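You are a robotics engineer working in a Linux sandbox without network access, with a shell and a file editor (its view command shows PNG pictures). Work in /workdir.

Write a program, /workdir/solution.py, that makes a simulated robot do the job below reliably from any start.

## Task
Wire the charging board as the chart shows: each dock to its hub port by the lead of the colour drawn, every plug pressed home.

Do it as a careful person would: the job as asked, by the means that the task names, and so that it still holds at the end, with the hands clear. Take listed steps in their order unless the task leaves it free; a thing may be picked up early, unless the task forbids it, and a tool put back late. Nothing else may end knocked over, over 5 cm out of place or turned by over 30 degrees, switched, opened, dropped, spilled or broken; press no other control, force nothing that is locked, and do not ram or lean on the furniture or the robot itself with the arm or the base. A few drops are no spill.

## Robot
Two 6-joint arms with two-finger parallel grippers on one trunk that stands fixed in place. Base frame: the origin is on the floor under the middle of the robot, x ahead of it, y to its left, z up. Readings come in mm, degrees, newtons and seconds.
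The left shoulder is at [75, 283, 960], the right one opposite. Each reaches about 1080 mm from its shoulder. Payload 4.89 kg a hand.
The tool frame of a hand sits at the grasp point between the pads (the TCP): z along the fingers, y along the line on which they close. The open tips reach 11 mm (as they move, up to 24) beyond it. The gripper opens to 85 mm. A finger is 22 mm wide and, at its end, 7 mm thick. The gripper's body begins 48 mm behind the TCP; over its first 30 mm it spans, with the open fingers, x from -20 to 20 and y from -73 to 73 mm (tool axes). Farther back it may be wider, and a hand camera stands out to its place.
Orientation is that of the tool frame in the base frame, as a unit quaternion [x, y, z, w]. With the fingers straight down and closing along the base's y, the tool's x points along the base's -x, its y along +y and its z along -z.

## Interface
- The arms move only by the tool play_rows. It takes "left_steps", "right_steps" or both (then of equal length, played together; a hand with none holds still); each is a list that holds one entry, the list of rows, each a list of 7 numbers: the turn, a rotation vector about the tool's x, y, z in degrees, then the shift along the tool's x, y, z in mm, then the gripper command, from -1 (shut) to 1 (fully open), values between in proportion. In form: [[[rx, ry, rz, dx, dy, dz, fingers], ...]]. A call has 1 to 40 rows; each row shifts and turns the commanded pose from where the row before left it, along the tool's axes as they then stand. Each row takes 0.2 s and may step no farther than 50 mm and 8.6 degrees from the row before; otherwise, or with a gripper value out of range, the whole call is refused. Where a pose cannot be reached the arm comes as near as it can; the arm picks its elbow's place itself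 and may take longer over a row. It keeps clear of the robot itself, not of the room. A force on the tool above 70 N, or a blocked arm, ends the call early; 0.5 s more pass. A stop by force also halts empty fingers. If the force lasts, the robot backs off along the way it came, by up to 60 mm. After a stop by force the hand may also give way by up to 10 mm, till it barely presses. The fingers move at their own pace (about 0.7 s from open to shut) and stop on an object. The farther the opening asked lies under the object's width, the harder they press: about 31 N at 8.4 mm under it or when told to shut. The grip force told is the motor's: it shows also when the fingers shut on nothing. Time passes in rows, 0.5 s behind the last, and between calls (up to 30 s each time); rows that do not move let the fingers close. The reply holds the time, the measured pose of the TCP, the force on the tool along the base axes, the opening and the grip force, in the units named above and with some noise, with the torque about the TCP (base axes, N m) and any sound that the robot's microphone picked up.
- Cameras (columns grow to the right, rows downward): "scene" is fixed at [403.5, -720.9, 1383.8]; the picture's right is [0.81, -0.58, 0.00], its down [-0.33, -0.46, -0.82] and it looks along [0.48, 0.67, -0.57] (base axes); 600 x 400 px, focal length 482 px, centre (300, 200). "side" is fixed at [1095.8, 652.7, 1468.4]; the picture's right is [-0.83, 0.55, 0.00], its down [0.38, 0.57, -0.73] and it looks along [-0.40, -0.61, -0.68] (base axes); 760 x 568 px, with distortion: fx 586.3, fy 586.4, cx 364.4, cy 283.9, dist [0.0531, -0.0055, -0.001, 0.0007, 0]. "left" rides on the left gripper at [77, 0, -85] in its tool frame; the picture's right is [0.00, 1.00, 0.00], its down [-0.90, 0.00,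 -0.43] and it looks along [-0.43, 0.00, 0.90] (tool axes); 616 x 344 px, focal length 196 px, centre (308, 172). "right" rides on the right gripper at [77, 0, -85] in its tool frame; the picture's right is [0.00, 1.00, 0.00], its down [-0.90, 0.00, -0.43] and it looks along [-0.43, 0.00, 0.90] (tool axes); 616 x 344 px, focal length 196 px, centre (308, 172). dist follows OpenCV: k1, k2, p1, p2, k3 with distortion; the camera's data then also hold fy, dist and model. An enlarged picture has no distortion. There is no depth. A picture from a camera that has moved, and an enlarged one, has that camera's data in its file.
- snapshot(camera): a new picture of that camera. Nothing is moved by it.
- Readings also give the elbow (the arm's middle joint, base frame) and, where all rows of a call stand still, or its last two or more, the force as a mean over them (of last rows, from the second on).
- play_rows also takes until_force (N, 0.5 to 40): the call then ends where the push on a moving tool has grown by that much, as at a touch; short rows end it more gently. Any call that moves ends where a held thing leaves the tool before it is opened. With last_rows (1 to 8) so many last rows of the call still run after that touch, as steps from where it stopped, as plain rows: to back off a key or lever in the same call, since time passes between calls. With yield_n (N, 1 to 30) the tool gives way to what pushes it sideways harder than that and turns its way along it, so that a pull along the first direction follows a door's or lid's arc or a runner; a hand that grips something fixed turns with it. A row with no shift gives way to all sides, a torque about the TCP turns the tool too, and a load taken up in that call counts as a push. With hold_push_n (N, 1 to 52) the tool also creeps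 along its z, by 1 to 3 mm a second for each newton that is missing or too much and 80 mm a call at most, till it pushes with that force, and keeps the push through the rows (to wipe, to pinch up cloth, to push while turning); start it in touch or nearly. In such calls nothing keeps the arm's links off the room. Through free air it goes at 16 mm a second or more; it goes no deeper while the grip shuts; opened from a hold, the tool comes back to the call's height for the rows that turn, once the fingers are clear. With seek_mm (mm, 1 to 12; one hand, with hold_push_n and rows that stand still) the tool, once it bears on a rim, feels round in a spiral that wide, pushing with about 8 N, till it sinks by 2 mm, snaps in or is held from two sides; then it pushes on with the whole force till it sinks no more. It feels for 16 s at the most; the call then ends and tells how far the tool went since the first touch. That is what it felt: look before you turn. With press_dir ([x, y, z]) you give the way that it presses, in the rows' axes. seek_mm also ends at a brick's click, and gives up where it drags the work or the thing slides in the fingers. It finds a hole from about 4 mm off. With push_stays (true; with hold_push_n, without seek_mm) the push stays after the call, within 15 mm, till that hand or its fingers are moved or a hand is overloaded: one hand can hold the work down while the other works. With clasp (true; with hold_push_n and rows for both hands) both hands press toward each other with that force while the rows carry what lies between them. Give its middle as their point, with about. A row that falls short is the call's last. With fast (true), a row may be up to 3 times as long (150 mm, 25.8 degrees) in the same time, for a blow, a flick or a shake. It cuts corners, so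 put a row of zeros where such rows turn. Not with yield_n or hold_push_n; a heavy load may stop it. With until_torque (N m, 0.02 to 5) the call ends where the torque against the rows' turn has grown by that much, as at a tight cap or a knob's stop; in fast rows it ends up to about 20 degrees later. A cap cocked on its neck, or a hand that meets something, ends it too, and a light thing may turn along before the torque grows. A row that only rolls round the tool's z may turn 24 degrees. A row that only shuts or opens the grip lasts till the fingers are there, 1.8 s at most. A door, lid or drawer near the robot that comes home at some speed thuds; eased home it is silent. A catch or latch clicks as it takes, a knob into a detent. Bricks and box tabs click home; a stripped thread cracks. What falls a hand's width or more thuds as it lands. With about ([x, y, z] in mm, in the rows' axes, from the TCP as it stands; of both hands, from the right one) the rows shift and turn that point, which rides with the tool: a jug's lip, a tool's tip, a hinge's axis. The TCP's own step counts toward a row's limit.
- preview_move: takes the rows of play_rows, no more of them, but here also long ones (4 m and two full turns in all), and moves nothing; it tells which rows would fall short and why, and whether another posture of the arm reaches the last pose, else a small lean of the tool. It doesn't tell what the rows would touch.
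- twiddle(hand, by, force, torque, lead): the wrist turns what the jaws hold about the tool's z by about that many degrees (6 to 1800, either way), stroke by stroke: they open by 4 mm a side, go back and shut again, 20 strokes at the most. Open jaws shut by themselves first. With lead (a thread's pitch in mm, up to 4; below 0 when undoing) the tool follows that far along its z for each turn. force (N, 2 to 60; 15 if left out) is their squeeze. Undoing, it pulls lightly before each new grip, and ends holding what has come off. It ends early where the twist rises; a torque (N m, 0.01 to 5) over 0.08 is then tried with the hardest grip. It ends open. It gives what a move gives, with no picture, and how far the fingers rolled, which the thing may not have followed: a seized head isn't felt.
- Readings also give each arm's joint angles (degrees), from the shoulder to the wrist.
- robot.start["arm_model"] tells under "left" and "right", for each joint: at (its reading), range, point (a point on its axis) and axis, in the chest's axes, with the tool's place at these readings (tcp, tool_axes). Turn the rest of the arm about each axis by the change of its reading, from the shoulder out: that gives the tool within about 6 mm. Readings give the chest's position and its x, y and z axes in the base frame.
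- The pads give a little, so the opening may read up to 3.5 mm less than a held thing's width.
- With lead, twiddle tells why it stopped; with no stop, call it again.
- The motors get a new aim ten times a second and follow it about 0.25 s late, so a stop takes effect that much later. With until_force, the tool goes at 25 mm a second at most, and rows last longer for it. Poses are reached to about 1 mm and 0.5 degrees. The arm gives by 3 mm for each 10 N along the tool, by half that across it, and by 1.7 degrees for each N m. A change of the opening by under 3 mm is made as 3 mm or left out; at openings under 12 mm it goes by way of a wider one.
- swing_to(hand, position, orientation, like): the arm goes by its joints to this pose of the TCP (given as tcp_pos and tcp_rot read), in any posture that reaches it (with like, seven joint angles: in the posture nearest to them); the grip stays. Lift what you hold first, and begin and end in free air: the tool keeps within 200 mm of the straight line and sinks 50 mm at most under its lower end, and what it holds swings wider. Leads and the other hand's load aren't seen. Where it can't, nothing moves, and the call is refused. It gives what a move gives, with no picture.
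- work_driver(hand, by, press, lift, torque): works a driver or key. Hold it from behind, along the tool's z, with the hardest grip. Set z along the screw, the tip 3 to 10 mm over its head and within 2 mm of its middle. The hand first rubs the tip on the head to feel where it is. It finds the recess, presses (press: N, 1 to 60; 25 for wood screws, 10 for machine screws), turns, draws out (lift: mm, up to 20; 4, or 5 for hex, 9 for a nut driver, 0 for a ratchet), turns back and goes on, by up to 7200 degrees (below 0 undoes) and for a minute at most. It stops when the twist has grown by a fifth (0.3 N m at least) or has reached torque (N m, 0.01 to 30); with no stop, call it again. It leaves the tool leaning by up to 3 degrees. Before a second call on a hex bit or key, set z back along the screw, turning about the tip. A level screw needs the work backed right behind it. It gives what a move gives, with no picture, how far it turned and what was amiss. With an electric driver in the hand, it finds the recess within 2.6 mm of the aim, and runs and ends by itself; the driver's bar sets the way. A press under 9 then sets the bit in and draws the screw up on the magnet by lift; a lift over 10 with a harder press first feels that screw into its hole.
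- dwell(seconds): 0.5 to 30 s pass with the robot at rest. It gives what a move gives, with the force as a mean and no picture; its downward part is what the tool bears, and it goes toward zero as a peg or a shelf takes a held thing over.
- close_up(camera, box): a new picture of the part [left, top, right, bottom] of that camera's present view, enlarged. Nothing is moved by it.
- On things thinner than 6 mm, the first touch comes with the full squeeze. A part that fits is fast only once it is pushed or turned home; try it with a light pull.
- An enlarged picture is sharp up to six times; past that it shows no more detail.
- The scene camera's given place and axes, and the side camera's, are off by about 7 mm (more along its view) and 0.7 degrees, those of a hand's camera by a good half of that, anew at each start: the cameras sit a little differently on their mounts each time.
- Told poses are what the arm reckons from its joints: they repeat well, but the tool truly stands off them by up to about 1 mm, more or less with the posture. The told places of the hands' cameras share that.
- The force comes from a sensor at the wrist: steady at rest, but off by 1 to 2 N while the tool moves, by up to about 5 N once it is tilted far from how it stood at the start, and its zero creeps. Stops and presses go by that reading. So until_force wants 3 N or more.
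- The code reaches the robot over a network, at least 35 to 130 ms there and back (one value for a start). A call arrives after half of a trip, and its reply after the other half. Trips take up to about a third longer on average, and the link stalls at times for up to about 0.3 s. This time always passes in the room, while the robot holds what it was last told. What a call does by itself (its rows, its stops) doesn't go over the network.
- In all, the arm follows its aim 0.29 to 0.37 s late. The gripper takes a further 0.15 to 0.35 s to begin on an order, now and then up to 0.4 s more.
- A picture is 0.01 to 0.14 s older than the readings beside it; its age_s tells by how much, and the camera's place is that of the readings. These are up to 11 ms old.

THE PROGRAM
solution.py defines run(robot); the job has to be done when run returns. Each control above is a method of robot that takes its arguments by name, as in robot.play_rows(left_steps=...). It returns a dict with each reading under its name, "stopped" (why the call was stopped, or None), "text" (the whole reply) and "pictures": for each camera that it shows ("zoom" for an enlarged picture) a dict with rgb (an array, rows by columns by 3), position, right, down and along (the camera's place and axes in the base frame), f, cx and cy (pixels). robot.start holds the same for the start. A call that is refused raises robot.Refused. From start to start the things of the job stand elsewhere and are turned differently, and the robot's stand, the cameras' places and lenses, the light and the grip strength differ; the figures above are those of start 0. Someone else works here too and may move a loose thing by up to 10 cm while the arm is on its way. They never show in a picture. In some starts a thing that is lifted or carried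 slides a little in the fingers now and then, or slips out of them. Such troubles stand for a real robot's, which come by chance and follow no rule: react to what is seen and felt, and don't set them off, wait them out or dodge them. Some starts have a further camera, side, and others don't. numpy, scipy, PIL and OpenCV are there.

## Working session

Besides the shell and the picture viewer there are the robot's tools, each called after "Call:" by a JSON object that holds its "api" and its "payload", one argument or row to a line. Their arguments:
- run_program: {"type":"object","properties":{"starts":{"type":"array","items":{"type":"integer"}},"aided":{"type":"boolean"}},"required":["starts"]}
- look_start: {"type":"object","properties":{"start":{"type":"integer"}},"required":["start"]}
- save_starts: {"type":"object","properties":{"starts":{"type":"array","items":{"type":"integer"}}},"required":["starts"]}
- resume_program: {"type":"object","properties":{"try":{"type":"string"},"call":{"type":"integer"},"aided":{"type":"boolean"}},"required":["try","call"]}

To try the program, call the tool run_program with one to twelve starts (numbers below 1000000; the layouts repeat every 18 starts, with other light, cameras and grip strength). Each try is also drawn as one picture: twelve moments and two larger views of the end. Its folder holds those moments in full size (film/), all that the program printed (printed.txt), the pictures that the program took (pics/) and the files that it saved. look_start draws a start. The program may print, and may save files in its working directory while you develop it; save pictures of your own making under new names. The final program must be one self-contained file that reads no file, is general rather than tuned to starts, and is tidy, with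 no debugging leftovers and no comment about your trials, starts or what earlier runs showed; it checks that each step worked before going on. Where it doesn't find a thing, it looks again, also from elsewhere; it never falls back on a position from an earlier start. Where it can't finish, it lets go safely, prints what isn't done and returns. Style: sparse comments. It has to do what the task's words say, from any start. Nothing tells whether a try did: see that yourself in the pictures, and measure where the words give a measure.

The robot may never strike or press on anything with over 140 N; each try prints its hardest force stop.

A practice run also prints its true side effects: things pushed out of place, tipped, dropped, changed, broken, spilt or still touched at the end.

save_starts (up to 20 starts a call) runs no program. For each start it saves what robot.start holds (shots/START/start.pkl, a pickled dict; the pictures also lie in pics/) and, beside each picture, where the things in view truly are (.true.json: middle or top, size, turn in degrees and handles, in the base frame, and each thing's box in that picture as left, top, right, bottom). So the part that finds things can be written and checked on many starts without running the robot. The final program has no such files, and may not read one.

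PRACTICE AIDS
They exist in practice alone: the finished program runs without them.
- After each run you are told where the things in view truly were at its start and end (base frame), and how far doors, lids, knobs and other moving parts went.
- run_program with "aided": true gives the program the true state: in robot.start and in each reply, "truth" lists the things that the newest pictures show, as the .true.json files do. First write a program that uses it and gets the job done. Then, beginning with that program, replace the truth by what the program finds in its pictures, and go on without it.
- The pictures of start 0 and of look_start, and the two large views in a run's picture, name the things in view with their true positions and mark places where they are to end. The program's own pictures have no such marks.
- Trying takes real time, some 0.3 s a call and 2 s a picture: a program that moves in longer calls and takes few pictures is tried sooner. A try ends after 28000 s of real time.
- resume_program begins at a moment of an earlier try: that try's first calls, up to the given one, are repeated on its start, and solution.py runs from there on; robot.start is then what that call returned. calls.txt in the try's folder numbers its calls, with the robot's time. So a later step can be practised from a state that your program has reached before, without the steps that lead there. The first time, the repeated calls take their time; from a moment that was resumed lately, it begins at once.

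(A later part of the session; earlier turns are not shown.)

```bash
cd /workdir && cat dev/p2_cell.py
```

```text
# ---------------------------------------------------------------- arms

# x, y, z, radius of spheres that cover the hand behind the fingers (tool frame)
HAND = np.array([[0, 0, -110, 45], [0, 0, -150, 45], [0, 0, -195, 45], [0, 0, -242, 62],
                 [-41, 0, -100, 26], [83, 0, -100, 22], [55, 0, -112, 18]], float)
# heights of travel over the hub: a hand tied to a lead, an empty hand, a hand with a lead hanging from it
LOW, CLEAR, HIGH = 150, 215, 450
SLACK = 255  # how far apart the two ends of a cord may safely be


def finger_points(opening):
    """Points on the fingers and their linkage (tool frame)."""
    inner = opening / 2
    sections = [(TIP, 11, inner + 7), (TIP - 6, 11, inner + 13), (0, 12, inner + 13), (-14, 13, inner + 15),
                (-20, 14, inner + 32), (-43, 17, inner / 2 + 50), (-68, 19, inner / 6 + 66)]
    return np.array([[x, sign * y, z] for z, half, outer in sections for x in np.linspace(-half, half, 4)
                     for y in np.linspace(inner, outer, 3) for sign in (-1, 1)])


def finger_tips(opening):
    """Points that fill the ends of the fingers (tool frame)."""
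    across = opening / 2 + np.array([1, 4, 7])
    return np.array(list(itertools.product(range(-11, 12, 2), [*across, *-across], range(TIP - 16, TIP + 1, 2))), float)


def hand_spheres(tool, opening):
    fingers = finger_points(opening)
    spheres = np.vstack([HAND, np.column_stack([fingers, np.zeros(len(fingers))])])
    return np.column_stack([place(tool, spheres[:, :3]), spheres[:, 3]])


def distance_to(blocks, points):
    x, y, z = points.T[:, :, None]
    near, far, half, top, slope = blocks.T
    ahead = (near + slope * (z - TABLE) - x) / np.hypot(1, slope)
    out = np.stack([np.maximum(ahead, x - far), np.abs(y) - half, z - top])
    return (norm(np.maximum(out, 0), axis=0) + np.minimum(out.max(0), 0)).min(1)


class Arm:
    def __init__(self, name, start):
        self.name = name
        self.side = 1 if name == "right" else -1
        self.note(start)
        self.aim = self.tool
        self.spread = 85
        self.camera = inv(self.tool) @ View(start["pictures"][name]).told
        self.fix = np.eye(4)
        self.gains = 1
        self.board = None
        self.hold = None

    def note(self, reply):
        rot = Rotation.from_quat(reply[self.name + "_tcp_rot"]).as_matrix()
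        self.tool = pose(rot, reply[self.name + "_tcp_pos"])
        self.opening = reply[self.name + "_opening"]

    def links(self, tool):
        """Spheres that cover the arm at a tool pose, and by how much that pose passes a joint's range."""
        base = np.array([60, -420 * self.side, 960])
        z = tool[:3, 2]
        wrist = tool[:3, 3] - 242 * z - base
        heading = np.arctan2(wrist[1], wrist[0]) - np.arcsin(self.side * 134 / max(norm(wrist[:2]), 134))
        out, across = np.array([np.cos(heading), np.sin(heading), 0]), np.array([-np.sin(heading), np.cos(heading), 0])
        w = unit(np.cross(z, across))
        knee = wrist - 100 * w
        reach, height = knee @ out, knee[2]
        bend = np.arccos(np.clip((reach ** 2 + height ** 2 - 425 ** 2 - 392 ** 2) / (2 * 425 * 392), -1, 1))
        lift = np.arctan2(reach, height) - np.arctan2(392 * np.sin(bend), 425 + 392 * np.cos(bend))
        joints = np.degrees([heading, lift, bend, lift + bend + np.arctan2(w[2], w @ out),
                             np.arccos(self.side * z @ across), np.arctan2(w @ tool[:3, 1], -w @ tool[:3, 0])])
        excess = max((JOINT_RANGE[:, 0] - joints).max(), (joints - JOINT_RANGE[:, 1]).max())
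        elbow = 425 * (np.sin(lift) * out + np.cos(lift) * Z)
        links = np.vstack([np.linspace(0 * Z, elbow, 5) + 138 * self.side * across,
                           np.linspace(elbow, reach * out + height * Z, 6), knee])
        return np.column_stack([links + base, np.full(len(links), 62)]), excess

    def reaches(self, tool):
        return self.links(tool)[1] <= 0


class Cell:
    """The two arms, their cameras and what they must keep clear of."""

    def __init__(self, robot):
        self.robot = robot
        self.arms = [Arm(name, robot.start) for name in ("right", "left")]
        self.board = shift([665, 0, 785])
        self.blocks = BLOCKS[:1]
        self.sounds = set()

    def other(self, arm):
        return self.arms[arm is self.arms[0]]

    def gap(self, tools, opening=None, strain=0):
        """The least room that arms at these poses have to the furniture and to each other; none if out of reach."""
        bodies, gaps = [], []
        for arm, tool in tools.items():
            links, excess = arm.links(tool)
            if excess > strain:
                gaps.append(-10 - excess)
            spheres = np.vstack([links, hand_spheres(tool, opening or arm.spread)])
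            gaps.append((distance_to(self.blocks, place(inv(self.board), spheres[:, :3])) - spheres[:, 3]).min())
            bodies.append(spheres)
        for a, b in itertools.combinations(bodies, 2):
            gaps.append((norm(a[:, None, :3] - b[:, :3], axis=2) - a[:, 3:] - b[:, 3]).min() - 15)
        return min(gaps)

    def span(self, tools):
        """How far apart the ends of the cord in hand are; 0 if one of them is loose."""
        ends = [place(tool @ arm.hold.grip, -21 * X) for arm, tool in tools.items() if arm.hold]
        if len(ends) == 1:
            lead = next(arm.hold.lead for arm in self.arms if arm.hold)
            ends += [place(self.board, end.socket + 33 * Z) for end in lead.ends if end.state != LOOSE]
        return norm(ends[0] - ends[-1]) if ends else 0

    def listen(self, reply):
        for line in reply["text"].splitlines():
            self.sounds |= {sound for sound in ("snap", "pop") if "heard" in line and sound in line}
        return reply

    def play(self, paths, **options):
        """Lead arms through equally long lists of poses; True if the call was stopped."""
        for first in range(0, min(map(len, paths.values())), 40):
            steps = {}
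            for arm, path in paths.items():
                rows = []
                for goal in path[first:first + 40]:
                    step = [*rotvec(arm.aim, goal), *(inv(arm.aim) @ goal)[:3, 3], arm.spread / 42.5 - 1]
                    rows.append([float(value) for value in step])
                    arm.aim = goal
                steps[arm.name + "_steps"] = [rows]
            try:
                reply = self.listen(self.robot.play_rows(**steps, **options))
            except self.robot.Refused as refusal:
                for arm in paths:
                    arm.aim = arm.tool
                raise Setback(f"a move was refused: {refusal}")
            stopped = bool(reply["stopped"])
            for arm in self.arms:
                arm.note(reply)
                astray = norm((arm.aim - arm.tool)[:3, 3]) > 5
                stopped |= astray and "out of reach" in reply["text"]
                if astray or (reply["stopped"] and arm in paths):
                    arm.aim = arm.tool
            for arm in self.arms:
                if arm.hold and arm.opening < arm.hold.kind.width - 3.8:
                    arm.hold = None
                    raise Setback("a plug has left the fingers")
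            if stopped:
                return True
        return False

    @staticmethod
    def paths(stations, step=45, ease=1):
        """Rows through a list of {arm: pose}; the arms set out and arrive together."""
        ways = {arm: [arm.aim] + [station[arm] for station in stations] for arm in stations[0]}
        counts = np.max([[rows_needed(a, b, step) for a, b in zip(way, way[1:])] for way in ways.values()], axis=0)
        return {arm: track(way, counts, ease) for arm, way in ways.items()}

    def glide(self, arm, *goals, step=45):
        if self.play(self.paths([{arm: goal} for goal in goals], step)):
            raise Setback("the arm was stopped")

    def raised(self, arm, tool, goal, level, lift):
        """The pose from which a hand sets out for, or comes down on, one end of its way."""
        ends = place(inv(self.board), [arm.aim[:3, 3], goal[:3, 3]])
        if level is None and norm(ends[0, :2] - ends[1, :2]) < 25:
            level = -np.inf
        elif level is None:
            over_board = ends[:, 1].min() < 240 and ends[:, 1].max() > -240
            level = 60 if not over_board else LOW if arm.hold and not self.other(arm).hold else CLEAR
        rise = max(self.board[2, 3] + level - tool[2, 3], 0) + lift
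        for inward in range(0, int(0.8 * rise) + 1, 20):
            if arm.reaches(shift([30 - inward, 0, rise]) @ tool):
                break
        return shift([-inward, 0, rise]) @ tool

    def route(self, goals, levels):
        """Free paths to {arm: pose}, by way of higher and wider poses if need be."""
        now = {arm: arm.aim for arm in self.arms}
        longest = max(self.span(now), np.clip(self.span({**now, **goals}), SLACK, SLACK + 20)) + 5
        for (room, strain), (lift, inward, apart) in itertools.product(((12, 0), (2, 0), (2, 6)), DETOURS):
            first, last = (self.gap(tools, strain=strain) for tools in (now, {**now, **goals}))
            needed = max(min(first, last, room) - 1, -8)
            stations = [{arm: self.raised(arm, tools[arm], goal, levels.get(arm), lift) for arm, goal in goals.items()}
                        for tools in (now, goals)]
            if inward or apart:
                stations[1:1] = [{arm: shift([-inward, -arm.side * apart, 0])
                                  @ track([stations[0][arm], stations[1][arm]], [4])[quarter] for arm in goals}
                                 for quarter in (0, 2)]
            paths = self.paths(distinct(stations + [goals], now), ease=5 if any(arm.hold for arm in goals) else 1)
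            rows = [{**now, **dict(zip(paths, tools))} for tools in zip(*paths.values())]
            if all(self.span(row) < longest and self.gap(row, strain=strain) > min(needed, first - 1 + 2 * i)
                   for i, row in enumerate(rows)):
                return paths
        raise NoWay("no free way for the arms")

    def travel(self, goals, levels=None):
        """Move to {arm: pose}; back to where it began if something holds an arm up."""
        start = {arm: arm.aim for arm in goals}
        paths = self.route(goals, levels or {})
        guard = {"until_force": 15} if all(arm.hold for arm in self.arms) else {}
        if self.play(paths, **guard):
            rows = [dict(zip(paths, tools)) for tools in zip(*paths.values())]
            reached = np.argmin([sum(norm((tool - arm.tool)[:3, 3]) for arm, tool in row.items()) for row in rows])
            self.play(self.paths(rows[:reached][::-1] + [start]))
            raise Setback("the arm was stopped")

    def lower(self, arm, goal, point, heights):
        """Come down over the goal in stages; returns the sideways error that the point still has."""
        error = np.zeros(3)
        for stage, height in enumerate(heights):
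            goal_here = shift(height * Z) @ goal
            self.glide(arm, shift(error + (height - heights[stage - 1]) * Z) @ arm.aim if stage else goal_here, step=15)
            error = np.clip(place(goal_here, point) - place(arm.tool, point), -3, 3) * [1, 1, 0]
        return error

    def push(self, arm, depth, force, nudge=(0, 0, 0)):
        """Go straight down till the force has grown by so much; True if it has."""
        start = shift(nudge) @ arm.aim
        touched = self.play({arm: track([start, shift(-depth * Z) @ start], [int(depth / 3) + 1])}, until_force=force)
        if touched and norm((start - arm.tool)[:2, 3]) < 3:
            arm.aim = shift((arm.tool - start)[2, 3] * Z) @ start
        return touched

    def seek(self, arm, width):
        """Feel round for a hole under the tool."""
        self.play({arm: [arm.aim] * 2}, hold_push_n=12, seek_mm=width, press_dir=(-arm.aim[2, :3]).tolist())
        arm.aim = arm.tool

    def grip(self, arm, opening):
        arm.spread = opening
        self.play({arm: [arm.aim]})

    def wait(self, seconds):
        self.listen(self.robot.dwell(seconds=seconds))

    def look(self, arm, point, radius):
        """A picture of what lies within `radius` of the point."""
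        local = place(inv(arm.tool @ arm.camera @ arm.fix), point)
        local[2] = max(local[2], 30)
        half = np.array([308, 172]) * np.clip(196 * radius / local[2] / 172, 1 / 6, 1)
        middle = np.clip([308, 172] + 196 * local[:2] / local[2], half, [616, 344] - half)
        box = [int(round(value)) for value in (*(middle - half), *(middle + half))]
        if half[0] > 290:
            picture = self.listen(self.robot.snapshot(camera=arm.name))["pictures"][arm.name]
        else:
            picture = self.listen(self.robot.close_up(camera=arm.name, box=box))["pictures"]["zoom"]
        return View(picture, arm.fix, arm.gains)

    def resting(self, arm):
        return shift([480, -430 * arm.side, 1060]) @ leaning(0, 0)

    def travel_both(self, first, second, levels=None):
        """Move two arms to their (arm, pose) together, or else with the second one waiting aside."""
        try:
            self.travel(dict([first, second]), levels)
        except NoWay:
            if not second[0].hold:
                self.travel({second[0]: self.resting(second[0])})
            self.travel(dict([first]), levels)
            self.travel(dict([second]), levels)

    def bring(self, arm, goal, level=None):
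        """Move one arm, with the other one out of its way unless that holds something."""
        other = self.other(arm)
        if other.hold or np.allclose(other.aim, self.resting(other), atol=5):
            return self.travel({arm: goal}, {arm: level})
        self.travel_both((arm, goal), (other, self.resting(other)), {arm: level})

    def viewpoints(self, arm, point, stances, distance, others=()):
        """Those poses, one for each (yaw, lean), from which the camera can be aimed at the point."""
        spot = arm.camera[:3, 3] + distance * unit([-0.33, 0, 0.94])
        tools = [shift(point) @ leaning(*stance) @ shift(-spot) for stance in stances]
        return [tool for tool in tools if self.gap({arm: tool, **dict(others)}) > 12]


DETOURS = sorted(itertools.product((0, 70, 150), (0, 60, 120, 190), (0, 130)), key=sum)


def distinct(stations, start):
    kept = [start]
    for station in stations:
        if any(not np.allclose(goal, kept[-1][arm], atol=1e-3) for arm, goal in station.items()):
            kept.append(station)
    return kept[1:] or stations[-1:]
```

```bash
cd /workdir && sed -n 1,420p dev/p3_job.py
```

```text
# ---------------------------------------------------------------- the job

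PATIENCE = 6  # setbacks with one lead before the others get their turn
SLANT = 35
BESIDE = 210  # how far to the side the board ends
OFFER = 200  # how high over the hub a hanging plug is offered
DROOP = (65, 307)  # how far behind and below the held plug the other one hangs
PITCHES = ((55, 55), (0, 55), (-40, 55), (0, 0), (-40, 0))  # of a plug being lifted: half way up, at the top
ARCH = 170  # how high over the hub the wired cords stand
# yaw, distance, radius and height of the looks at a hanging plug
HANGING_VIEWS = ((85, 200, 50, 0), (25, 200, 50, 0), (55, 290, 85, 0), (115, 290, 85, 0),
                 (85, 330, 150, 130), (25, 330, 150, 130), (55, 330, 170, 0))

# how far a plug may be from where it is reckoned (plug frame: three shifts, three turns)
LYING = (2, 2, 0.3, 1, 1, 5)
HANGING = (0.3, 4, 4, 6, 3, 4)
PICKED = (2, 1.2, 0.15, 0.5, 2, 0.7)
LEVELLED = (0.3, 1.2, 3, 0.5, 4, 0.7)
SLID = (1, 1.2, 1.5, 0.5, 5, 0.7)
CARRIED = (2.5, 1.5, 3, 0.5, 14, 1)
STANDING = (4, 0.7, 0.2, 3, 3, 4)

LOOSE, STARTED, HOME = "loose", "started", "home"

Pick = namedtuple("Pick", "cost end slant kind plug offset opening")
Stance = namedtuple("Stance", "cost yaw watch")


class End:
    def __init__(self, kind, socket):
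        self.kind, self.socket, self.state = kind, socket, LOOSE
        self.doubts = 0

    def sides(self, yaw):
        """What a hand at the socket, turned so far, has between its fingers."""
        return edgewise(self.kind) if yaw else self.kind

    def judge(self, proud, tilt):
        """A plug that has been seen to again may look a little worse before it is doubted again."""
        if max(proud / 1.5, tilt / (4.5 if self.kind == ROUND_PLUG else 3)) > 1 + 0.5 * self.doubts:
            self.state = STARTED if proud < self.kind.metal - 2.5 else LOOSE
            self.doubts += 1


class Lead:
    def __init__(self, colour, hub, dock):
        self.colour, self.hub, self.dock = colour, hub, dock
        self.ends = (hub, dock)
        self.spot = None
        self.picks = []
        self.searches = self.tries = self.stirs = self.setbacks = 0

    @property
    def done(self):
        return all(end.state == HOME for end in self.ends)

    @property
    def loose(self):
        return all(end.state == LOOSE for end in self.ends)

    def end_with(self, kind):
        return self.hub if kind == HUB_PLUG else self.dock

    def opposite(self, end):
        return self.dock if end is self.hub else self.hub


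class Hold:
    """A plug in the fingers; `kind.width` is what lies between them, `grip` its pose in the tool frame."""

    def __init__(self, lead, end, kind, grip):
        self.lead, self.end, self.kind, self.grip = lead, end, kind, grip
        self.doubtful = self.askew = False
        self.offers = 0

    @property
    def tip(self):
        return place(self.grip, (self.kind.length / 2 + self.kind.metal) * X)

    @property
    def slant(self):
        return np.degrees(np.arctan2(self.grip[0, 0], self.grip[2, 0]))

    @property
    def overhang(self):
        """How far the fingers reach past the front of the body."""
        return place(inv(self.grip), [11, 0, TIP])[0] - self.kind.length / 2

    @property
    def fit_to_start(self):
        return (not self.doubtful and not self.askew and self.kind not in (CORD, edgewise(HUB_PLUG))
                and 10 < self.slant < 53 and self.overhang < self.kind.metal - 5)

    @property
    def fit_to_press(self):
        rear = place(self.grip, [5 - self.kind.length / 2, 0, 0])
        return (self.fit_to_start and 16 < self.slant and (self.slant < 46 or self.kind == HUB_PLUG)
                and self.overhang < -0.5 and rear[2] < TIP + 1 and abs(rear[0]) < 12)


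def grasp(kind, slant, lying=False):
    """The tool's pose in the plug frame, with the fingers just behind the front of the body."""
    sin, cos = np.sin(np.radians(slant)), np.cos(np.radians(slant))
    height = 11 * abs(cos) - kind.thick / 2 if lying else 3 - 11 * cos
    edge = np.array([kind.length / 2 - 3.8 - 11 * sin, 0, height])
    return frame([sin, 0, cos], -Y, edge - TIP * np.array([cos, 0, -sin]))


def edgewise(kind):
    return kind._replace(width=kind.thick, thick=kind.width)


def rolls(kind, plug):
    """The four ways to call a plug's sides width and thickness."""
    return [(edgewise(kind) if roll % 180 else kind, plug @ turn(X, roll)) for roll in (0, 180, 90, 270)]


def straightened(plug, share):
    """The pose turned part of the way toward hanging straight down."""
    return frame((1 - share) * plug[:3, 0] - share * Z, plug[:3, 1], plug[:3, 3])


def unrolled(plug):
    return frame(plug[:3, 0], np.cross(Z, plug[:3, 0]), plug[:3, 3])


def seat(arm, end, yaw=0):
    """The pose of a plug that is home, as the arm reckons it."""
    return arm.board @ shift(end.socket + end.kind.length / 2 * Z) @ turn(Z, yaw) @ frame(-Z, -Y)


def attempt(action, *arguments):
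    try:
        action(*arguments)
    except (Setback, np.linalg.LinAlgError, cv2.error) as setback:
        print(setback)
        return False
    return True


class Job(Cell):
    def __init__(self, robot):
        super().__init__(robot)
        self.dock_kinds = {}
        self.leads = []

    # ------------------------------------------------------------ board and chart

    def find_board(self):
        for arm in self.arms:
            board = find_hub(View(self.robot.start["pictures"][arm.name]), self.board[:3, 3])
            if board is not None:
                return board
        for x, y, arm in itertools.product((620, 740, 500), (0, 150), self.arms):
            self.bring(arm, shift([x, -y * arm.side, 1060]) @ leaning(0, 0))
            board = find_hub(self.look(arm, np.array([x, 0, 785]), 400), np.array([x, -y * arm.side, 785]))
            if board is not None:
                return board
        raise Setback("the board is not in sight")

    def calibrate(self, arm):
        """Find the board as this arm reckons it, and how its camera really sits."""
        board, views, sightings, error = self.board, [], [], np.inf
        for yaw, lean in ((0, 35), (0, -5), (-80 * arm.side, -40), (60 * arm.side, 25)):
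            middle = place(board, [45, -25 * arm.side, 0])
            for tool in self.viewpoints(arm, middle, [(yaw, lean), (yaw / 2, lean)], 240)[:1]:
                self.bring(arm, tool)
                views.append(self.look(arm, middle, 135))
                if not sightings:
                    rough = find_hub(views[-1], board[:3, 3], 80)
                    if rough is None:
                        continue
                    board, arm.gains = rough, arm.gains * white_balance(views[-1], rough)
                for reach in (12, 4):
                    seen = [(view, sight_sockets(view, board, reach)) for view in views]
                    if sum(len(found) for _, found in seen) >= 4:
                        sightings = seen
                        board, arm.fix, error = adjust(sightings, board)
        if error > 0.25 or sum(len(found) >= 3 for _, found in sightings) < 2:
            raise Setback("the sockets don't show clearly")
        arm.board = self.board = board
        self.blocks = BLOCKS
        for _, found in sightings:
            for index, kind, _ in found:
                self.dock_kinds.setdefault(index - len(PORTS), []).append(kind)

    def study_chart(self, arm):
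        for x, y, z, lean in ((0, 0, 215, 65), (60, 40, 200, 60), (-60, -40, 240, 60)):
            self.bring(arm, self.board @ shift([x, y, z]) @ leaning(0, lean))
            chart = read_chart(self.look(arm, place(self.board, [380, 0, 90]), 220), arm.board)
            if chart:
                for colour, (port, dock) in chart.items():
                    kind = max((FLAT_PLUG, ROUND_PLUG), key=self.dock_kinds.get(dock, []).count)
                    self.leads.append(Lead(colour, End(HUB_PLUG, PORTS[port]), End(kind, DOCKS[dock])))
                    print(f"chart: {colour} from dock {dock + 1} to port {port + 1}")
                return

    def prepare(self):
        self.board = self.find_board()
        for arm in self.arms * 3:
            if (arm.board is not None or attempt(self.calibrate, arm)) and not self.leads:
                attempt(self.study_chart, arm)
        if any(arm.board is None for arm in self.arms):
            raise Setback("the board can't be measured")
        if not self.leads:
            raise Setback("the chart can't be read")

    # ------------------------------------------------------------ finding leads

    def landing(self, view, pixel):
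        """Where a plug that shows at this pixel lies: on the hub or a dock, on the board, or on the table."""
        for top in LEVELS[::-1]:
            point = view.on_level(pixel, self.board[2, 3] + top + 4)
            if distance_to(BLOCKS, place(inv(self.board), [point]))[0] < 5:
                break
        return point

    def spots(self, view, colour):
        """Where plugs of the colour seem to lie, judged from one picture."""
        level = self.board[2, 3] + TABLE + 4
        pixels = np.moveaxis(np.indices(view.size[::-1])[::-1], 0, -1)
        scale = view.f / ((view.on_level(pixels, level) - view.eye) @ view.pose[:3, 2])
        points = [self.landing(view, blob.pixel) for blob in thick_blobs(view, colour, scale)]
        local = [place(inv(self.board), point) for point in points]
        return [point for point, (x, y, _) in zip(points, local)
                if -200 < x < (300 if abs(y) < 230 else 420) and abs(y) < 780]

    def nearer(self, point):
        return self.arms[int(point[1] > 0.5 * self.board[1, 3])]

    def overhead(self, point, distance):
        arm = self.nearer(point)
        stances = [(-90 * arm.side, -20), (-60 * arm.side, -10), (-30 * arm.side, 0), (0, 0), (0, 20)]
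        tools = self.viewpoints(arm, point, stances, distance)
        if not tools:
            raise Setback("can't look at that place")
        self.bring(arm, tools[0])
        return arm

    def survey(self, leads):
        """Note where the loose leads lie now, since lifting one may have dragged another along."""
        missing = list(leads)
        for side in (1, -1):
            point = place(self.board, [70, 300 * side, TABLE])
            arm = self.nearer(point)
            if any(lead.spot is None or self.nearer(lead.spot) is arm for lead in missing):
                arm.spread = 15
                view = self.look(self.overhead(point, 350), point, 200)
                for lead in list(missing):
                    for spot in self.spots(view, lead.colour)[:1]:
                        lead.spot = spot
                        missing.remove(lead)
        for lead in missing:
            attempt(self.search, lead)

    def in_the_way(self, lead):
        return lead.loose and lead.spot is not None and lead.spot[2] > self.board[2, 3] + TABLE + 10

    def search(self, lead):
        """Look for the lead where it was last seen, then everywhere."""
        places = [place(self.board, [x, y, TABLE])
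                  for y, x in itertools.product((0, 280, -280, 460, -460, 640, -640), (-40, 170))]
        if lead.spot is not None:
            places = [lead.spot] + sorted(places, key=lambda point: norm(point - lead.spot))
        for point in places:
            try:
                arm = self.overhead(point, 260)
            except Setback:
                continue
            spots = sorted(self.spots(self.look(arm, point, 150), lead.colour), key=lambda spot: norm(spot - point))
            if spots:
                first = spots[lead.searches % len(spots)]
                lead.searches += 1
                lead.spot = np.mean([spot for spot in spots if norm(spot - first) < 70], axis=0)
                return self.overhead(lead.spot, 240) if norm(lead.spot - point) > 70 else arm
        lead.spot = None
        raise Setback(f"the {lead.colour} lead is not in sight")

    # ------------------------------------------------------------ where the hands stand at a socket

    def crowding(self, tool):
        """How far a hand at this pose comes into the room of the cords that are wired."""
        spheres = hand_spheres(inv(self.board) @ tool, 20)
        total = 0
        for lead in self.leads:
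            if all(end.state != LOOSE for end in lead.ends):
                line = np.linspace(lead.hub.socket, lead.dock.socket, 15)
                beside = norm(spheres[:, None, :2] - line[:, :2], axis=2).min(1)
                total += max((spheres[:, 3] + np.minimum(50 - beside, ARCH - spheres[:, 2])).max(), 0)
        return total

    def stance(self, arm, end, kind=None, grip=None):
        """The best yaw for a hand at a socket, from ahead or from its own side, and a pose for the other to watch."""
        other, point = self.other(arm), place(self.board, end.socket + 20 * Z)
        sights = (68, 58, 80) if end.kind == HUB_PLUG else (80, 100, 70, 110, 55, 125)
        options = []
        for yaw in (0,) if end.kind == HUB_PLUG else (0, 90 * arm.side):
            tool = seat(arm, end, yaw) @ (grasp(end.kind, SLANT) if grip is None else inv(grip))
            hover = shift(25 * Z) @ tool
            if (kind in (None, end.sides(yaw)) or end.kind == ROUND_PLUG) and arm.reaches(hover):
                cost, room = self.crowding(tool) + abs(yaw) / 9, min(self.gap({arm: hover}, 20), 15) - 1
                for (rank, sight), lean in itertools.product(enumerate(sights), (50, 40, 30)):
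                    options += [Stance(cost + self.crowding(watch) / 2 + 2 * rank + (50 - lean) / 2, yaw, watch)
                                for watch in self.viewpoints(other, point, [(yaw + sight * other.side, lean)], 325)
                                if self.gap({arm: hover, other: watch}, 20) > room]
        return min(options, key=lambda option: option.cost, default=Stance(400, 0, None))

    def share_cost(self, arm, lead, end, kind=None):
        """How awkward it is if this arm puts this end in, and the other arm the other."""
        return self.stance(arm, end, kind).cost + self.stance(self.other(arm), lead.opposite(end)).cost

    def approach(self, arm, goal, stance):
        """Go to a socket, with the other hand near enough for the cord and watching from the side."""
        other = self.other(arm)
        if stance.watch is None:
            raise Setback("no room for both hands")
        if not other.hold:
            other.spread = 15
        self.travel_both((arm, goal), (other, stance.watch))

    # ------------------------------------------------------------ taking plugs

    def lying_grasps(self, arm, lead, seen, top):
        """The ways to take a lying plug; those that were tried before cost more."""
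        kind, plug = max(rolls(seen.kind, seen.pose), key=lambda option: option[1][2, 2])
        end, level, flat = lead.end_with(seen.kind), unrolled(plug), abs(plug[2, 1]) < 0.26
        plug = level if flat else plug
        heights = top.heights(top.scale(plug[:3, 3]))
        breadth = np.ptp(place(inv(level) @ plug, plug_parts(kind)[0])[:, 1])
        base = (3 * (end is lead.dock) + self.share_cost(arm, lead, end, kind) / 3 + 40 * max(0.75 - seen.score, 0)
                + 12 * sum(tried is end for tried, _ in lead.picks))
        for slant, skew, extra in itertools.product((35, 42, 50, 62, 76, 90, 110), (0, -8, 8), (12, 6)):
            offset = turn(Z, skew) @ grasp(kind, slant, lying=True)
            opening = breadth + extra + abs(skew) / 4
            gaps = [self.gap({arm: shift(up * Z) @ level @ offset}, opening) for up in (3, 30, 110)]
            if min(gaps) > 0.7 and abs(angles(level @ offset)[0]) < 165:
                tips = place(level @ offset, finger_tips(opening))
                up = tips[:, 2] - tips[:, 2].min()
                crowded = (sample(heights, top.project(tips)[None])[0] > up + 1)[up < 9].mean()
                if crowded > 0.1:
                    continue
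                good = Hold(lead, end, kind, inv(offset)).fit_to_start and (flat or seen.kind == ROUND_PLUG)
                cost = (base + abs(slant - SLANT) / 10 + abs(skew) / 4 + (12 - extra) / 4 + 10 * (not good)
                        + 300 * crowded + 3 * max(2.5 - gaps[0], 0) + 6 * lead.picks.count((end, slant)))
                yield Pick(cost, end, slant, kind, plug, offset, opening)

    def plan_pick(self, arm, lead):
        top = self.look(arm, lead.spot, 60)
        stances = [(-35 * arm.side, 25), (0, 25), (35 * arm.side, 22), (-90 * arm.side, -58), (0, 42)]
        for tool in self.viewpoints(arm, lead.spot, stances, 210):
            if parallax((tool @ arm.camera)[:3, 3], top.eye, lead.spot) > 26:
                self.bring(arm, tool)
                views = [top, self.look(arm, lead.spot, 55)]
                plugs = find_plugs(views, lead.colour, [end.kind for end in lead.ends], lead.spot, 90)
                picks = [pick for seen in plugs for pick in self.lying_grasps(arm, lead, seen, top)]
                if picks:
                    return min(picks, key=lambda pick: pick.cost)

    def pick_up(self, lead):
        arm = self.search(lead)
        lead.tries += 1
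        pick = self.plan_pick(arm, lead) if lead.tries % 3 else None
        if pick is None:
            return self.stir(lead)
        lead.picks.append((pick.end, pick.slant))
        arm.spread = pick.opening
        self.bring(arm, shift(25 * Z) @ unrolled(pick.plug) @ pick.offset)
        plug = self.confirm(arm, lead, pick.kind, pick.plug, LYING)
        goal = unrolled(plug) @ pick.offset
        touched = self.push(arm, 16.5, 4, self.lower(arm, goal, TIP * Z, [14]))
        above = (arm.tool - goal)[2, 3]
        if above > 2.5:
            touched = self.push(arm, above + 2.5, 5)
            above = (arm.tool - goal)[2, 3]
        if above > pick.kind.thick / 2:
            self.glide(arm, shift(30 * Z) @ arm.aim)
            raise Setback("the fingers have met something")
        if touched and abs(above) < 2.5:
            plug = shift(above * Z) @ plug
        self.close_on(arm, lead, pick.end, pick.kind, plug, PICKED)
        self.hoist(arm)

    def plan_pinch(self, arm, lead):
        """A tool pose around a free stretch of the cord, on the table if possible."""
        view = self.look(arm, lead.spot, 130)
        for level in LEVELS:
            centre = np.append(lead.spot[:2], self.board[2, 3] + level + CORD.thick / 2)
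            stretches = free_stretches(view, lead.colour, centre)
            for stretch in sorted(stretches, key=lambda stretch: abs(norm(stretch[:3, 3] - centre) - 70)):
                for yaw in (0, 180):
                    tool = stretch @ shift((TIP - CORD.thick / 2) * Z) @ leaning(yaw, 0)
                    if abs(angles(tool)[0]) < 110 and 1 < self.gap({arm: shift(3 * Z) @ tool}, 20) < 6:
                        return tool
        raise Setback(f"no way to take the {lead.colour} lead")

    def stir(self, lead):
        """Brush over the cord to topple a loop that stands on edge; if that was tried, lay the lead out anew."""
        arm = self.overhead(lead.spot, 260)
        goal = self.plan_pinch(arm, lead)
        arm.spread = 20
        self.bring(arm, shift(30 * Z) @ goal)
        lead.stirs += 1
        over = shift(8 * Z) @ goal
        aside = max((over @ shift(55 * sign * Y) for sign in (1, -1)), key=lambda tool: self.gap({arm: tool}))
        if lead.stirs % 2 and not self.in_the_way(lead) and self.gap({arm: aside}) > 5:
            return self.glide(arm, over, aside, shift(50 * Z) @ aside, step=12)
        self.push(arm, 17, 4, self.lower(arm, goal, TIP * Z, [14]))
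        self.grip(arm, 0)
        if not 0.9 < arm.opening < 8:
            self.grip(arm, 24)
            self.glide(arm, shift(40 * Z) @ arm.aim)
            raise Setback(f"the fingers have missed the {lead.colour} cord")
        arm.hold = Hold(lead, lead.hub, CORD, frame(X, -Y, (TIP - CORD.thick / 2) * Z))
        self.lay_down(arm)

    def hoist(self, arm):
        """Lift the plug tip first, so that its cord rises steeply and slips out of any lead lying across it."""
        other, plug = self.other(arm), inv(self.board) @ arm.tool @ arm.hold.grip
```

```bash
cd /workdir && sed -n 420,820p dev/p3_job.py
```

```text
        other, plug = self.other(arm), inv(self.board) @ arm.tool @ arm.hold.grip
        (x, y, z), behind = plug[:3, 3], place(plug, -60 * X)
        outs = (np.clip(abs(behind[1]), 340, 440), 340, 440) if abs(y) > BESIDE else (abs(y),)
        for pitches, ahead, out, yaw in itertools.product(PITCHES, (120, 70, 20), outs, (90, 100, 110, 75)):
            top = np.array([ahead, np.sign(y) * out, TABLE + 420])
            middle = [0.5 * x + 0.3 * behind[0] + 0.2 * ahead, (y + top[1]) / 2, z + 150]
            way = [shift(30 * Z) @ arm.aim]
            for at, pitch in zip((middle, top), pitches):
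                hand = leaning(-yaw * arm.side, arm.hold.slant - 90 - pitch) @ shift(-arm.hold.grip[:3, 3])
                way.append(shift(place(self.board, at)) @ hand)
            if all(self.gap({arm: tool, other: other.aim}) > 3 for tool in track(way, [10, 8])):
                self.glide(arm, *way, step=24)
                return self.wait(1)

    def confirm(self, arm, lead, kind, plug, play):
        """A last look, from just before the grasp."""
        view = self.look(arm, plug[:3, 3], 32)
        plug, score = refit([view], lead.colour, kind, plug, play)
        if score < 0.45 or facing([view], lead.colour, kind, plug) < -0.3:
            raise Setback(f"the {lead.colour} plug is not where it was")
        return plug

    def close_on(self, arm, lead, end, kind, plug, play):
        opening = arm.spread
        self.grip(arm, 0)
        measured = arm.opening
        grips = [(sides, inv(arm.tool) @ rolled) for sides, rolled in rolls(kind, plug)
                 if abs(measured - sides.width) < 2.2]
        if not grips:
            self.grip(arm, max(opening, measured + 6))
            self.glide(arm, arm.aim @ shift(-40 * Z))
            raise Setback(f"the fingers have closed to {measured} mm, not on the {lead.colour} plug")
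        kind, grip = min(grips, key=lambda option: option[1][1, 1])
        arm.hold = Hold(lead, end, kind, frame(grip[:3, 0] * [1, 0, 1], -Y, grip[:3, 3] * [1, 0, 1]))
        arm.hold.askew = abs(measured - kind.width) > 1 and end.kind != ROUND_PLUG
        self.check_grip(arm, play)

    def check_grip(self, arm, play, views=None):
        """Measure how the plug sits in the fingers; False if the pictures don't show it."""
        hold = arm.hold
        plug = arm.tool @ hold.grip
        views = views or [self.look(arm, plug[:3, 3], 28)]
        plug, score = refit(views, hold.lead.colour, hold.kind, plug, play, arm.tool)
        hold.doubtful = score < 0.35
        if not hold.doubtful:
            hold.grip = inv(arm.tool) @ plug
        return not hold.doubtful

    @property
    def handover(self):
        """Where a hanging plug is offered: over the hub, in easy reach of both arms."""
        return np.array([min(self.board[0, 3] + 20, 700), 0, self.board[2, 3] + OFFER])

    def hang_pose(self, arm, yaw=90):
        rise = np.radians(arm.hold.slant - SLANT)
        back = shift([-DROOP[0] * np.cos(rise), 0, DROOP[1] + 30 * np.sin(rise)])
        return (shift(self.handover) @ turn(Z, -yaw * arm.side) @ back @ leaning(0, SLANT - 90)
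                @ shift(-arm.hold.grip[:3, 3]))

    def sight_hanging(self, holder, hang):
        """Hold the lead up and look at its loose plug from one side after another."""
        hold, taker, views = holder.hold, self.other(holder), []
        lead, kinds = hold.lead, [end.kind for end in hold.lead.ends]
        for yaw, distance, radius, height in HANGING_VIEWS:
            point = self.handover + height * Z
            stances = [(yaw * taker.side, lean) for lean in (54, 44, 34)]
            for tool in self.viewpoints(taker, point, stances, distance, {holder: hang})[:1]:
                if views:
                    self.travel({taker: tool}, {taker: LOW})
                else:
                    self.travel_both((holder, hang), (taker, tool), {holder: HIGH})
                    self.wait(8)
                view = self.look(taker, point, radius)
                plugs = [seen for earlier in views if parallax(earlier.eye, view.eye, point) > 26
                         for seen in find_plugs([earlier, view], lead.colour, kinds, point, 200)
                         if norm((seen.pose - holder.tool)[:3, 3]) > 70]
                if plugs:
                    return max(plugs, key=lambda seen: seen.score)
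                views.append(view)
        raise Setback(f"the loose {lead.colour} plug is not in sight")

    def offer(self, holder):
        """Let the loose plug hang at the place of handover, each time turned another way; returns how it is seen."""
        turned = self.hang_pose(holder, (90, 120, 150)[holder.hold.offers])
        holder.hold.offers += 1
        hang = turned if holder.reaches(turned) else self.hang_pose(holder)
        seen = self.sight_hanging(holder, hang)
        nearer = shift(self.handover - seen.pose[:3, 3]) @ hang
        if norm((nearer - hang)[:3, 3]) > 75 and holder.reaches(nearer):
            return self.sight_hanging(holder, nearer)
        return seen

    def hanging_grasps(self, holder, end, seen):
        """The ways to take a hanging plug, with the hand more or less following its tilt."""
        taker = self.other(holder)
        most = min(25 / max(np.degrees(np.arccos(-seen.pose[2, 0])), 1), 1)
        for kind, plug in rolls(seen.kind, seen.pose):
            stance = self.stance(taker, end, kind)
            for upright in (0, most / 2, most):
                goal = straightened(plug, upright) @ grasp(kind, SLANT)
                way = (goal, straightened(plug, upright) @ shift([-20, 0, 70]) @ grasp(kind, SLANT))
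                yaw, lean, roll = angles(goal) * [taker.side, 1, 1]
                if (stance.watch is not None and -45 < yaw < 135 and abs(roll) < 60
                        and all(self.gap({holder: holder.aim, taker: tool}) > 10 for tool in way)):
                    yield (stance.cost + self.crowding(goal) + 60 * upright + abs(yaw - 80) / 10
                           + max(abs(yaw - 45) - 60, 0) + max(abs(roll) - 25, 0)), kind, plug, upright

    def take_hanging(self, holder):
        hold, lead, taker = holder.hold, holder.hold.lead, self.other(holder)
        lead.spot = self.handover - (OFFER - TABLE) * Z
        taker.spread = lead.opposite(hold.end).kind.width + 26
        seen = self.offer(holder)
        end = lead.end_with(seen.kind)
        if end is hold.end:
            hold.end, hold.askew = lead.opposite(end), True
        options = list(self.hanging_grasps(holder, end, seen))
        if not options:
            raise Setback(f"the loose {lead.colour} plug hangs the wrong way round")
        _, kind, plug, upright = min(options, key=lambda option: option[0])
        offset = grasp(kind, SLANT)
        self.travel({taker: straightened(plug, upright) @ shift([-20, 0, 70]) @ offset}, {taker: LOW})
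        self.glide(taker, straightened(plug, upright) @ shift([-20, 0, 25]) @ offset, step=20)
        plug = self.confirm(taker, lead, kind, plug, HANGING)
        self.glide(taker, straightened(plug, upright) @ offset, step=12)
        self.close_on(taker, lead, end, kind, plug, LEVELLED)

    def let_go(self, arm, rising=False):
        """Open and draw back; rising with level fingers slips them out of a loop that has sagged onto them."""
        width, arm.hold = arm.hold.kind.width, None
        self.grip(arm, width + 13)
        other, back = self.other(arm), arm.aim @ shift(-30 * Z)
        level = shift(place(back, TIP * Z) + 50 * Z) @ leaning(*angles(back) + [0, 25, 0]) @ shift(-TIP * Z)
        ways = [[back, level, level @ shift(-50 * Z)]] * rising + [[back, back @ shift(-more * Z)] for more in (60, 30)]
        free = (way for way in ways if all(self.gap({arm: tool, other: other.aim}) > 3 for tool in track(way, [4, 2])))
        self.glide(arm, *next(free, [back]), step=30)

    def holding_at(self, arm, outward, up, yaw, lean):
        """The pose that has the held plug beside or above the place of handover."""
        return (shift(self.handover + [0, -outward * arm.side, up]) @ leaning(yaw * arm.side, lean)
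                @ shift(-arm.hold.grip[:3, 3]))

    def go_abreast(self):
        """From side by side the hands can go anywhere without winding the cord round themselves."""
        self.travel({arm: self.holding_at(arm, 95, 40, 45, SLANT) for arm in self.arms})

    def let_hang(self, arm):
        """Give up a grip so that the plug hangs from the other hand."""
        keeper = self.other(arm)
        if keeper.aim[2, 3] < arm.aim[2, 3] + 200:
            self.go_abreast()
            lean = np.clip(arm.hold.slant, SLANT, 60)
            lowest = self.holding_at(arm, 0, 25 + abs(arm.hold.slant - lean) / 3, 60, lean)
            self.travel({keeper: self.hang_pose(keeper), arm: lowest})
        self.let_go(arm)

    def lay_down(self, arm):
        """Lay the lead out where there is room beside the board, the hanging plug first."""
        lead = arm.hold.lead
        if lead.loose:
            taken = [place(inv(self.board), other.spot) for other in self.leads
                     if other is not lead and not other.done and other.spot is not None]
            lanes = sorted((60, 0, 120, -60, 170), key=lambda x: -min(
                [90] + [abs(x - spot[0]) for spot in taken if spot[1] * arm.side < 0]))
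            for x, yaw in itertools.product(lanes, (90, 65)):
                hand = leaning(-yaw * arm.side, np.clip(arm.hold.slant, SLANT, 90) - 90) @ shift(-arm.hold.grip[:3, 3])
                way = [shift(place(self.board, [x, -out * arm.side, TABLE + up])) @ hand
                       for out, up in ((380, 380), (380, 320), (340, 150), (290, 60))]
                if all(self.gap({arm: tool}) > 10 for tool in way):
                    break
            self.bring(arm, way[0], HIGH)
            self.glide(arm, *way[1:], step=25)
            self.push(arm, self.gap({arm: arm.aim}) - 3, 4)
            lead.spot, lead.searches = place(self.board, [x, -430 * arm.side, TABLE]), 0
        self.let_go(arm)

    # ------------------------------------------------------------ plugging

    def sight_in(self, arm):
        """Measure the held plug against the socket below it, with the cameras of both hands."""
        end, other = arm.hold.end, self.other(arm)
        own = self.look(arm, place(arm.board, end.socket + 28 * Z), 34)
        anchor(own, arm.board, end, 3)
        side = self.look(other, place(other.board, end.socket + 20 * Z), 34)
        side.pose = arm.board @ inv(other.board) @ side.pose
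        anchor(side, arm.board, end, 6)
        if not self.check_grip(arm, CARRIED, [own, side]):
            self.check_grip(arm, SLID, [own])

    def plug_in(self, arm):
        hold = arm.hold
        end, stance = hold.end, self.stance(arm, hold.end, hold.kind, hold.grip)
        home = seat(arm, end, stance.yaw)
        hover = shift((end.kind.metal + 14) * Z) @ home
        hold.doubtful = stance.watch is None
        if self.other(arm).hold:
            self.go_abreast()
        self.approach(arm, hover @ inv(hold.grip), stance)
        for width in (3, 4, 5):
            self.sight_in(arm)
            if not arm.hold.fit_to_start:
                break
            if self.start_plug(arm, home, width, failed=width > 3) and self.press_home(arm, stance.yaw):
                end.state = HOME
                return self.let_go(arm, rising=end is hold.lead.dock)
            self.glide(arm, shift(10 * Z) @ arm.aim, hover @ inv(arm.hold.grip), step=8)
        arm.hold.doubtful = True
        raise Setback(f"the {hold.lead.colour} plug needs a new grip")

    @staticmethod
    def depth(arm):
        return -place(inv(arm.board) @ arm.tool, arm.hold.tip)[2]

    def start_plug(self, arm, home, width, failed):
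        """Put the tip gently into the socket, feeling for it if it lands on the rim; True if it is in."""
        hold, enough = arm.hold, 0.27 * arm.hold.kind.metal
        self.sounds.discard("snap")
        touch = shift(hold.kind.metal * Z) @ home @ inv(hold.grip)
        self.push(arm, 22, 11, 0.7 * self.lower(arm, touch, hold.tip, [9, 4]))
        if failed or self.depth(arm) < enough:
            self.seek(arm, width)
        return self.depth(arm) >= enough

    def regrip(self, arm, higher=0):
        """Take a better hold of a plug whose tip is in its socket."""
        hold, arm.hold = arm.hold, None
        plug, hold.end.state = arm.tool @ hold.grip, STARTED
        self.grip(arm, hold.kind.width + 7)
        self.glide(arm, shift(higher * Z) @ plug @ grasp(hold.kind, SLANT), step=5)
        self.close_on(arm, hold.lead, hold.end, hold.kind, plug, SLID)
        hold.end.state = LOOSE

    def press(self, arm):
        """Push till the plug sinks no more."""
        self.push(arm, 24, 22)
        for force in (24, 28):
            before = self.depth(arm)
            self.push(arm, 24, force)
            if self.depth(arm) - before < 0.4:
                break

    def press_home(self, arm, yaw):
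        """True if the plug is then heard or seen to be home."""
        lead, end = arm.hold.lead, arm.hold.end
        if not arm.hold.fit_to_press:
            self.regrip(arm)
        self.press(arm)
        if "snap" in self.sounds:
            if self.depth(arm) < end.kind.metal - 0.35:
                self.regrip(arm, 2)  # another cord may be caught under the fingers
                self.press(arm)
            return True
        seen = self.standing(self.look(arm, seat(arm, end)[:3, 3], 30), arm, lead, end, yaw)
        return seen is not None and seen[0] < 0.8 and seen[1] < 3

    @staticmethod
    def standing(view, arm, lead, end, yaw=0):
        """How far a plug stands out of its socket (endless if that is empty) and leans; None if neither shows."""
        home, front, kind = seat(arm, end, yaw), end.kind.length / 2, end.sides(yaw)
        plug, score = refit([view], lead.colour, kind, home, STANDING, arm.tool if arm.hold else None, front)
        if score > 0.35 and coverage(view, lead.colour, kind, plug) > 0.7:
            return front - place(inv(home) @ plug, front * X)[0], abs(rotvec(home, plug)[2])
        return (np.inf, 0) if find_socket(view, arm.board, end.socket, end.kind, 3)[1] > 0.85 else None

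    def take_standing(self, arm, lead, end, stance):
        kind, home = end.sides(stance.yaw), seat(arm, end, stance.yaw)
        arm.spread = kind.width + 13
        self.approach(arm, home @ grasp(kind, SLANT) @ shift(-35 * Z), stance)
        proud, _ = self.standing(self.look(arm, home[:3, 3], 32), arm, lead, end, stance.yaw) or (0, 0)
        if proud > kind.metal:
            end.state = LOOSE
            raise Setback(f"the {lead.colour} plug is not in its socket")
        plug = shift(max(proud, 0) * Z) @ home
        self.glide(arm, plug @ grasp(kind, SLANT), step=12)
        self.close_on(arm, lead, end, kind, plug, SLID)

    def press_again(self, lead, end):
        """Set a plug upright in its socket and press it down."""
        arm = min(self.arms, key=lambda arm: self.stance(arm, end).cost)
        self.take_standing(arm, lead, end, self.stance(arm, end)._replace(watch=self.resting(self.other(arm))))
        self.push(arm, 15, 22)
        end.state = HOME
        self.let_go(arm, rising=end is lead.dock)

    def unplug(self, lead, end):
        """Take a plug out again, to put it in anew or so that the other end can be taken hanging."""
        arm = min((arm for arm in self.arms if not arm.hold), key=lambda arm: self.share_cost(arm, lead, end))
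        self.take_standing(arm, lead, end, self.stance(arm, end))
        end.state = LOOSE
        lead.setbacks += 1
        self.glide(arm, shift(18 * Z) @ arm.aim, step=5)
        self.sounds.discard("pop")
        self.check_grip(arm, (4, *SLID[1:]))

    def step(self, lead):
        holders = [arm for arm in self.arms if arm.hold]
        poor = [arm for arm in holders if not arm.hold.fit_to_start]
        started = [end for end in lead.ends if end.state == STARTED]
        home = [end for end in lead.ends if end.state == HOME]
        if len(holders) == 2 and poor:
            self.let_hang(poor[0])
        elif len(holders) == 2:
            self.plug_in(next(arm for arm in holders if arm.hold.end is lead.dock))
        elif started and started[0].doubts == 1 and len(started + home) == 2:
            self.press_again(lead, started[0])
        elif started:
            self.unplug(lead, started[0])
        elif home and holders and not poor:
            self.plug_in(holders[0])
        elif home:
            self.unplug(lead, home[0])
        elif holders and holders[0].hold.offers < 3:
            self.take_hanging(holders[0])
        elif holders:
            self.lay_down(holders[0])
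        else:
            self.pick_up(lead)

    def wire(self, lead):
        limit = lead.setbacks + PATIENCE
        for _ in range(25):
            if lead.done or lead.setbacks >= limit:
                break
            lead.setbacks += not attempt(self.step, lead)
        self.empty_hands()

    def empty_hands(self):
        for arm in sorted(self.arms, key=lambda arm: arm.aim[2, 3]):
            try:
                if arm.hold and self.other(arm).hold:
                    self.let_hang(arm)
                elif arm.hold:
                    self.lay_down(arm)
            except Setback:
                lower_first = arm.hold and not self.other(arm).hold
                arm.hold = None
                if lower_first:
                    self.push(arm, max(self.gap({arm: arm.aim}, strain=np.inf) - 5, 1), 4)
                self.grip(arm, 40)

    def inspect(self):
        """Look at every plug that should be home, from elsewhere if it doesn't show."""
        unsure = [(lead, end) for lead in self.leads for end in lead.ends if end.state != LOOSE]
        for stance in ((0, 35), (30, 30), (-30, 30), (0, 15)):
            waiting = sorted(unsure, key=lambda pair: (-pair[1].socket[1] // 90, pair[1].socket[0]))
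            while waiting:
                first = waiting[0][1].socket
                group = [(lead, end) for lead, end in waiting
                         if end.socket[0] == first[0] and norm(end.socket - first) < 100]
                waiting = [pair for pair in waiting if pair not in group]
                point = place(self.board, np.mean([end.socket for _, end in group], axis=0) + 15 * Z)
                arm = self.nearer(point)
                arm.spread = 15
                for tool in self.viewpoints(arm, point, [stance], 330):
                    self.bring(arm, tool)
                    view = self.look(arm, point, 50)
                    for lead, end in group:
                        seen = self.standing(view, arm, lead, end)
                        if seen is not None:
                            end.judge(*seen)
                            unsure.remove((lead, end))
        for _, end in unsure:
            if "pop" in self.sounds:
                end.judge(2, 0)
        self.sounds.clear()

    def wire_all(self):
        """Leads that lie on the board go first, then those for the inner docks: the hands work from outside."""
        for _ in range(14):
            waiting = [lead for lead in self.leads if not lead.done]
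            if not waiting:
                return
            attempt(self.survey, [lead for lead in waiting if lead.loose and lead.setbacks < PATIENCE])
            self.wire(min(waiting, key=lambda lead: (
                lead.setbacks // PATIENCE, not self.in_the_way(lead), abs(lead.dock.socket[1]))))
            if "pop" in self.sounds or all(lead.done for lead in self.leads):
                attempt(self.inspect) or attempt(self.inspect)

    def finish(self):
        self.empty_hands()
        attempt(self.travel, {arm: self.resting(arm) for arm in self.arms})
        for lead in self.leads:
            if not lead.done:
                print(f"not done: the {lead.colour} lead (hub plug {lead.hub.state}, dock plug {lead.dock.state})")
        if not self.leads:
            print("not done: no lead is wired")
        elif all(lead.done for lead in self.leads):
            print("all leads are home")


def run(robot):
    job = Job(robot)
    try:
        job.prepare()
        job.wire_all()
    except Exception as trouble:
        print("giving up:", trouble)
    job.finish()
```

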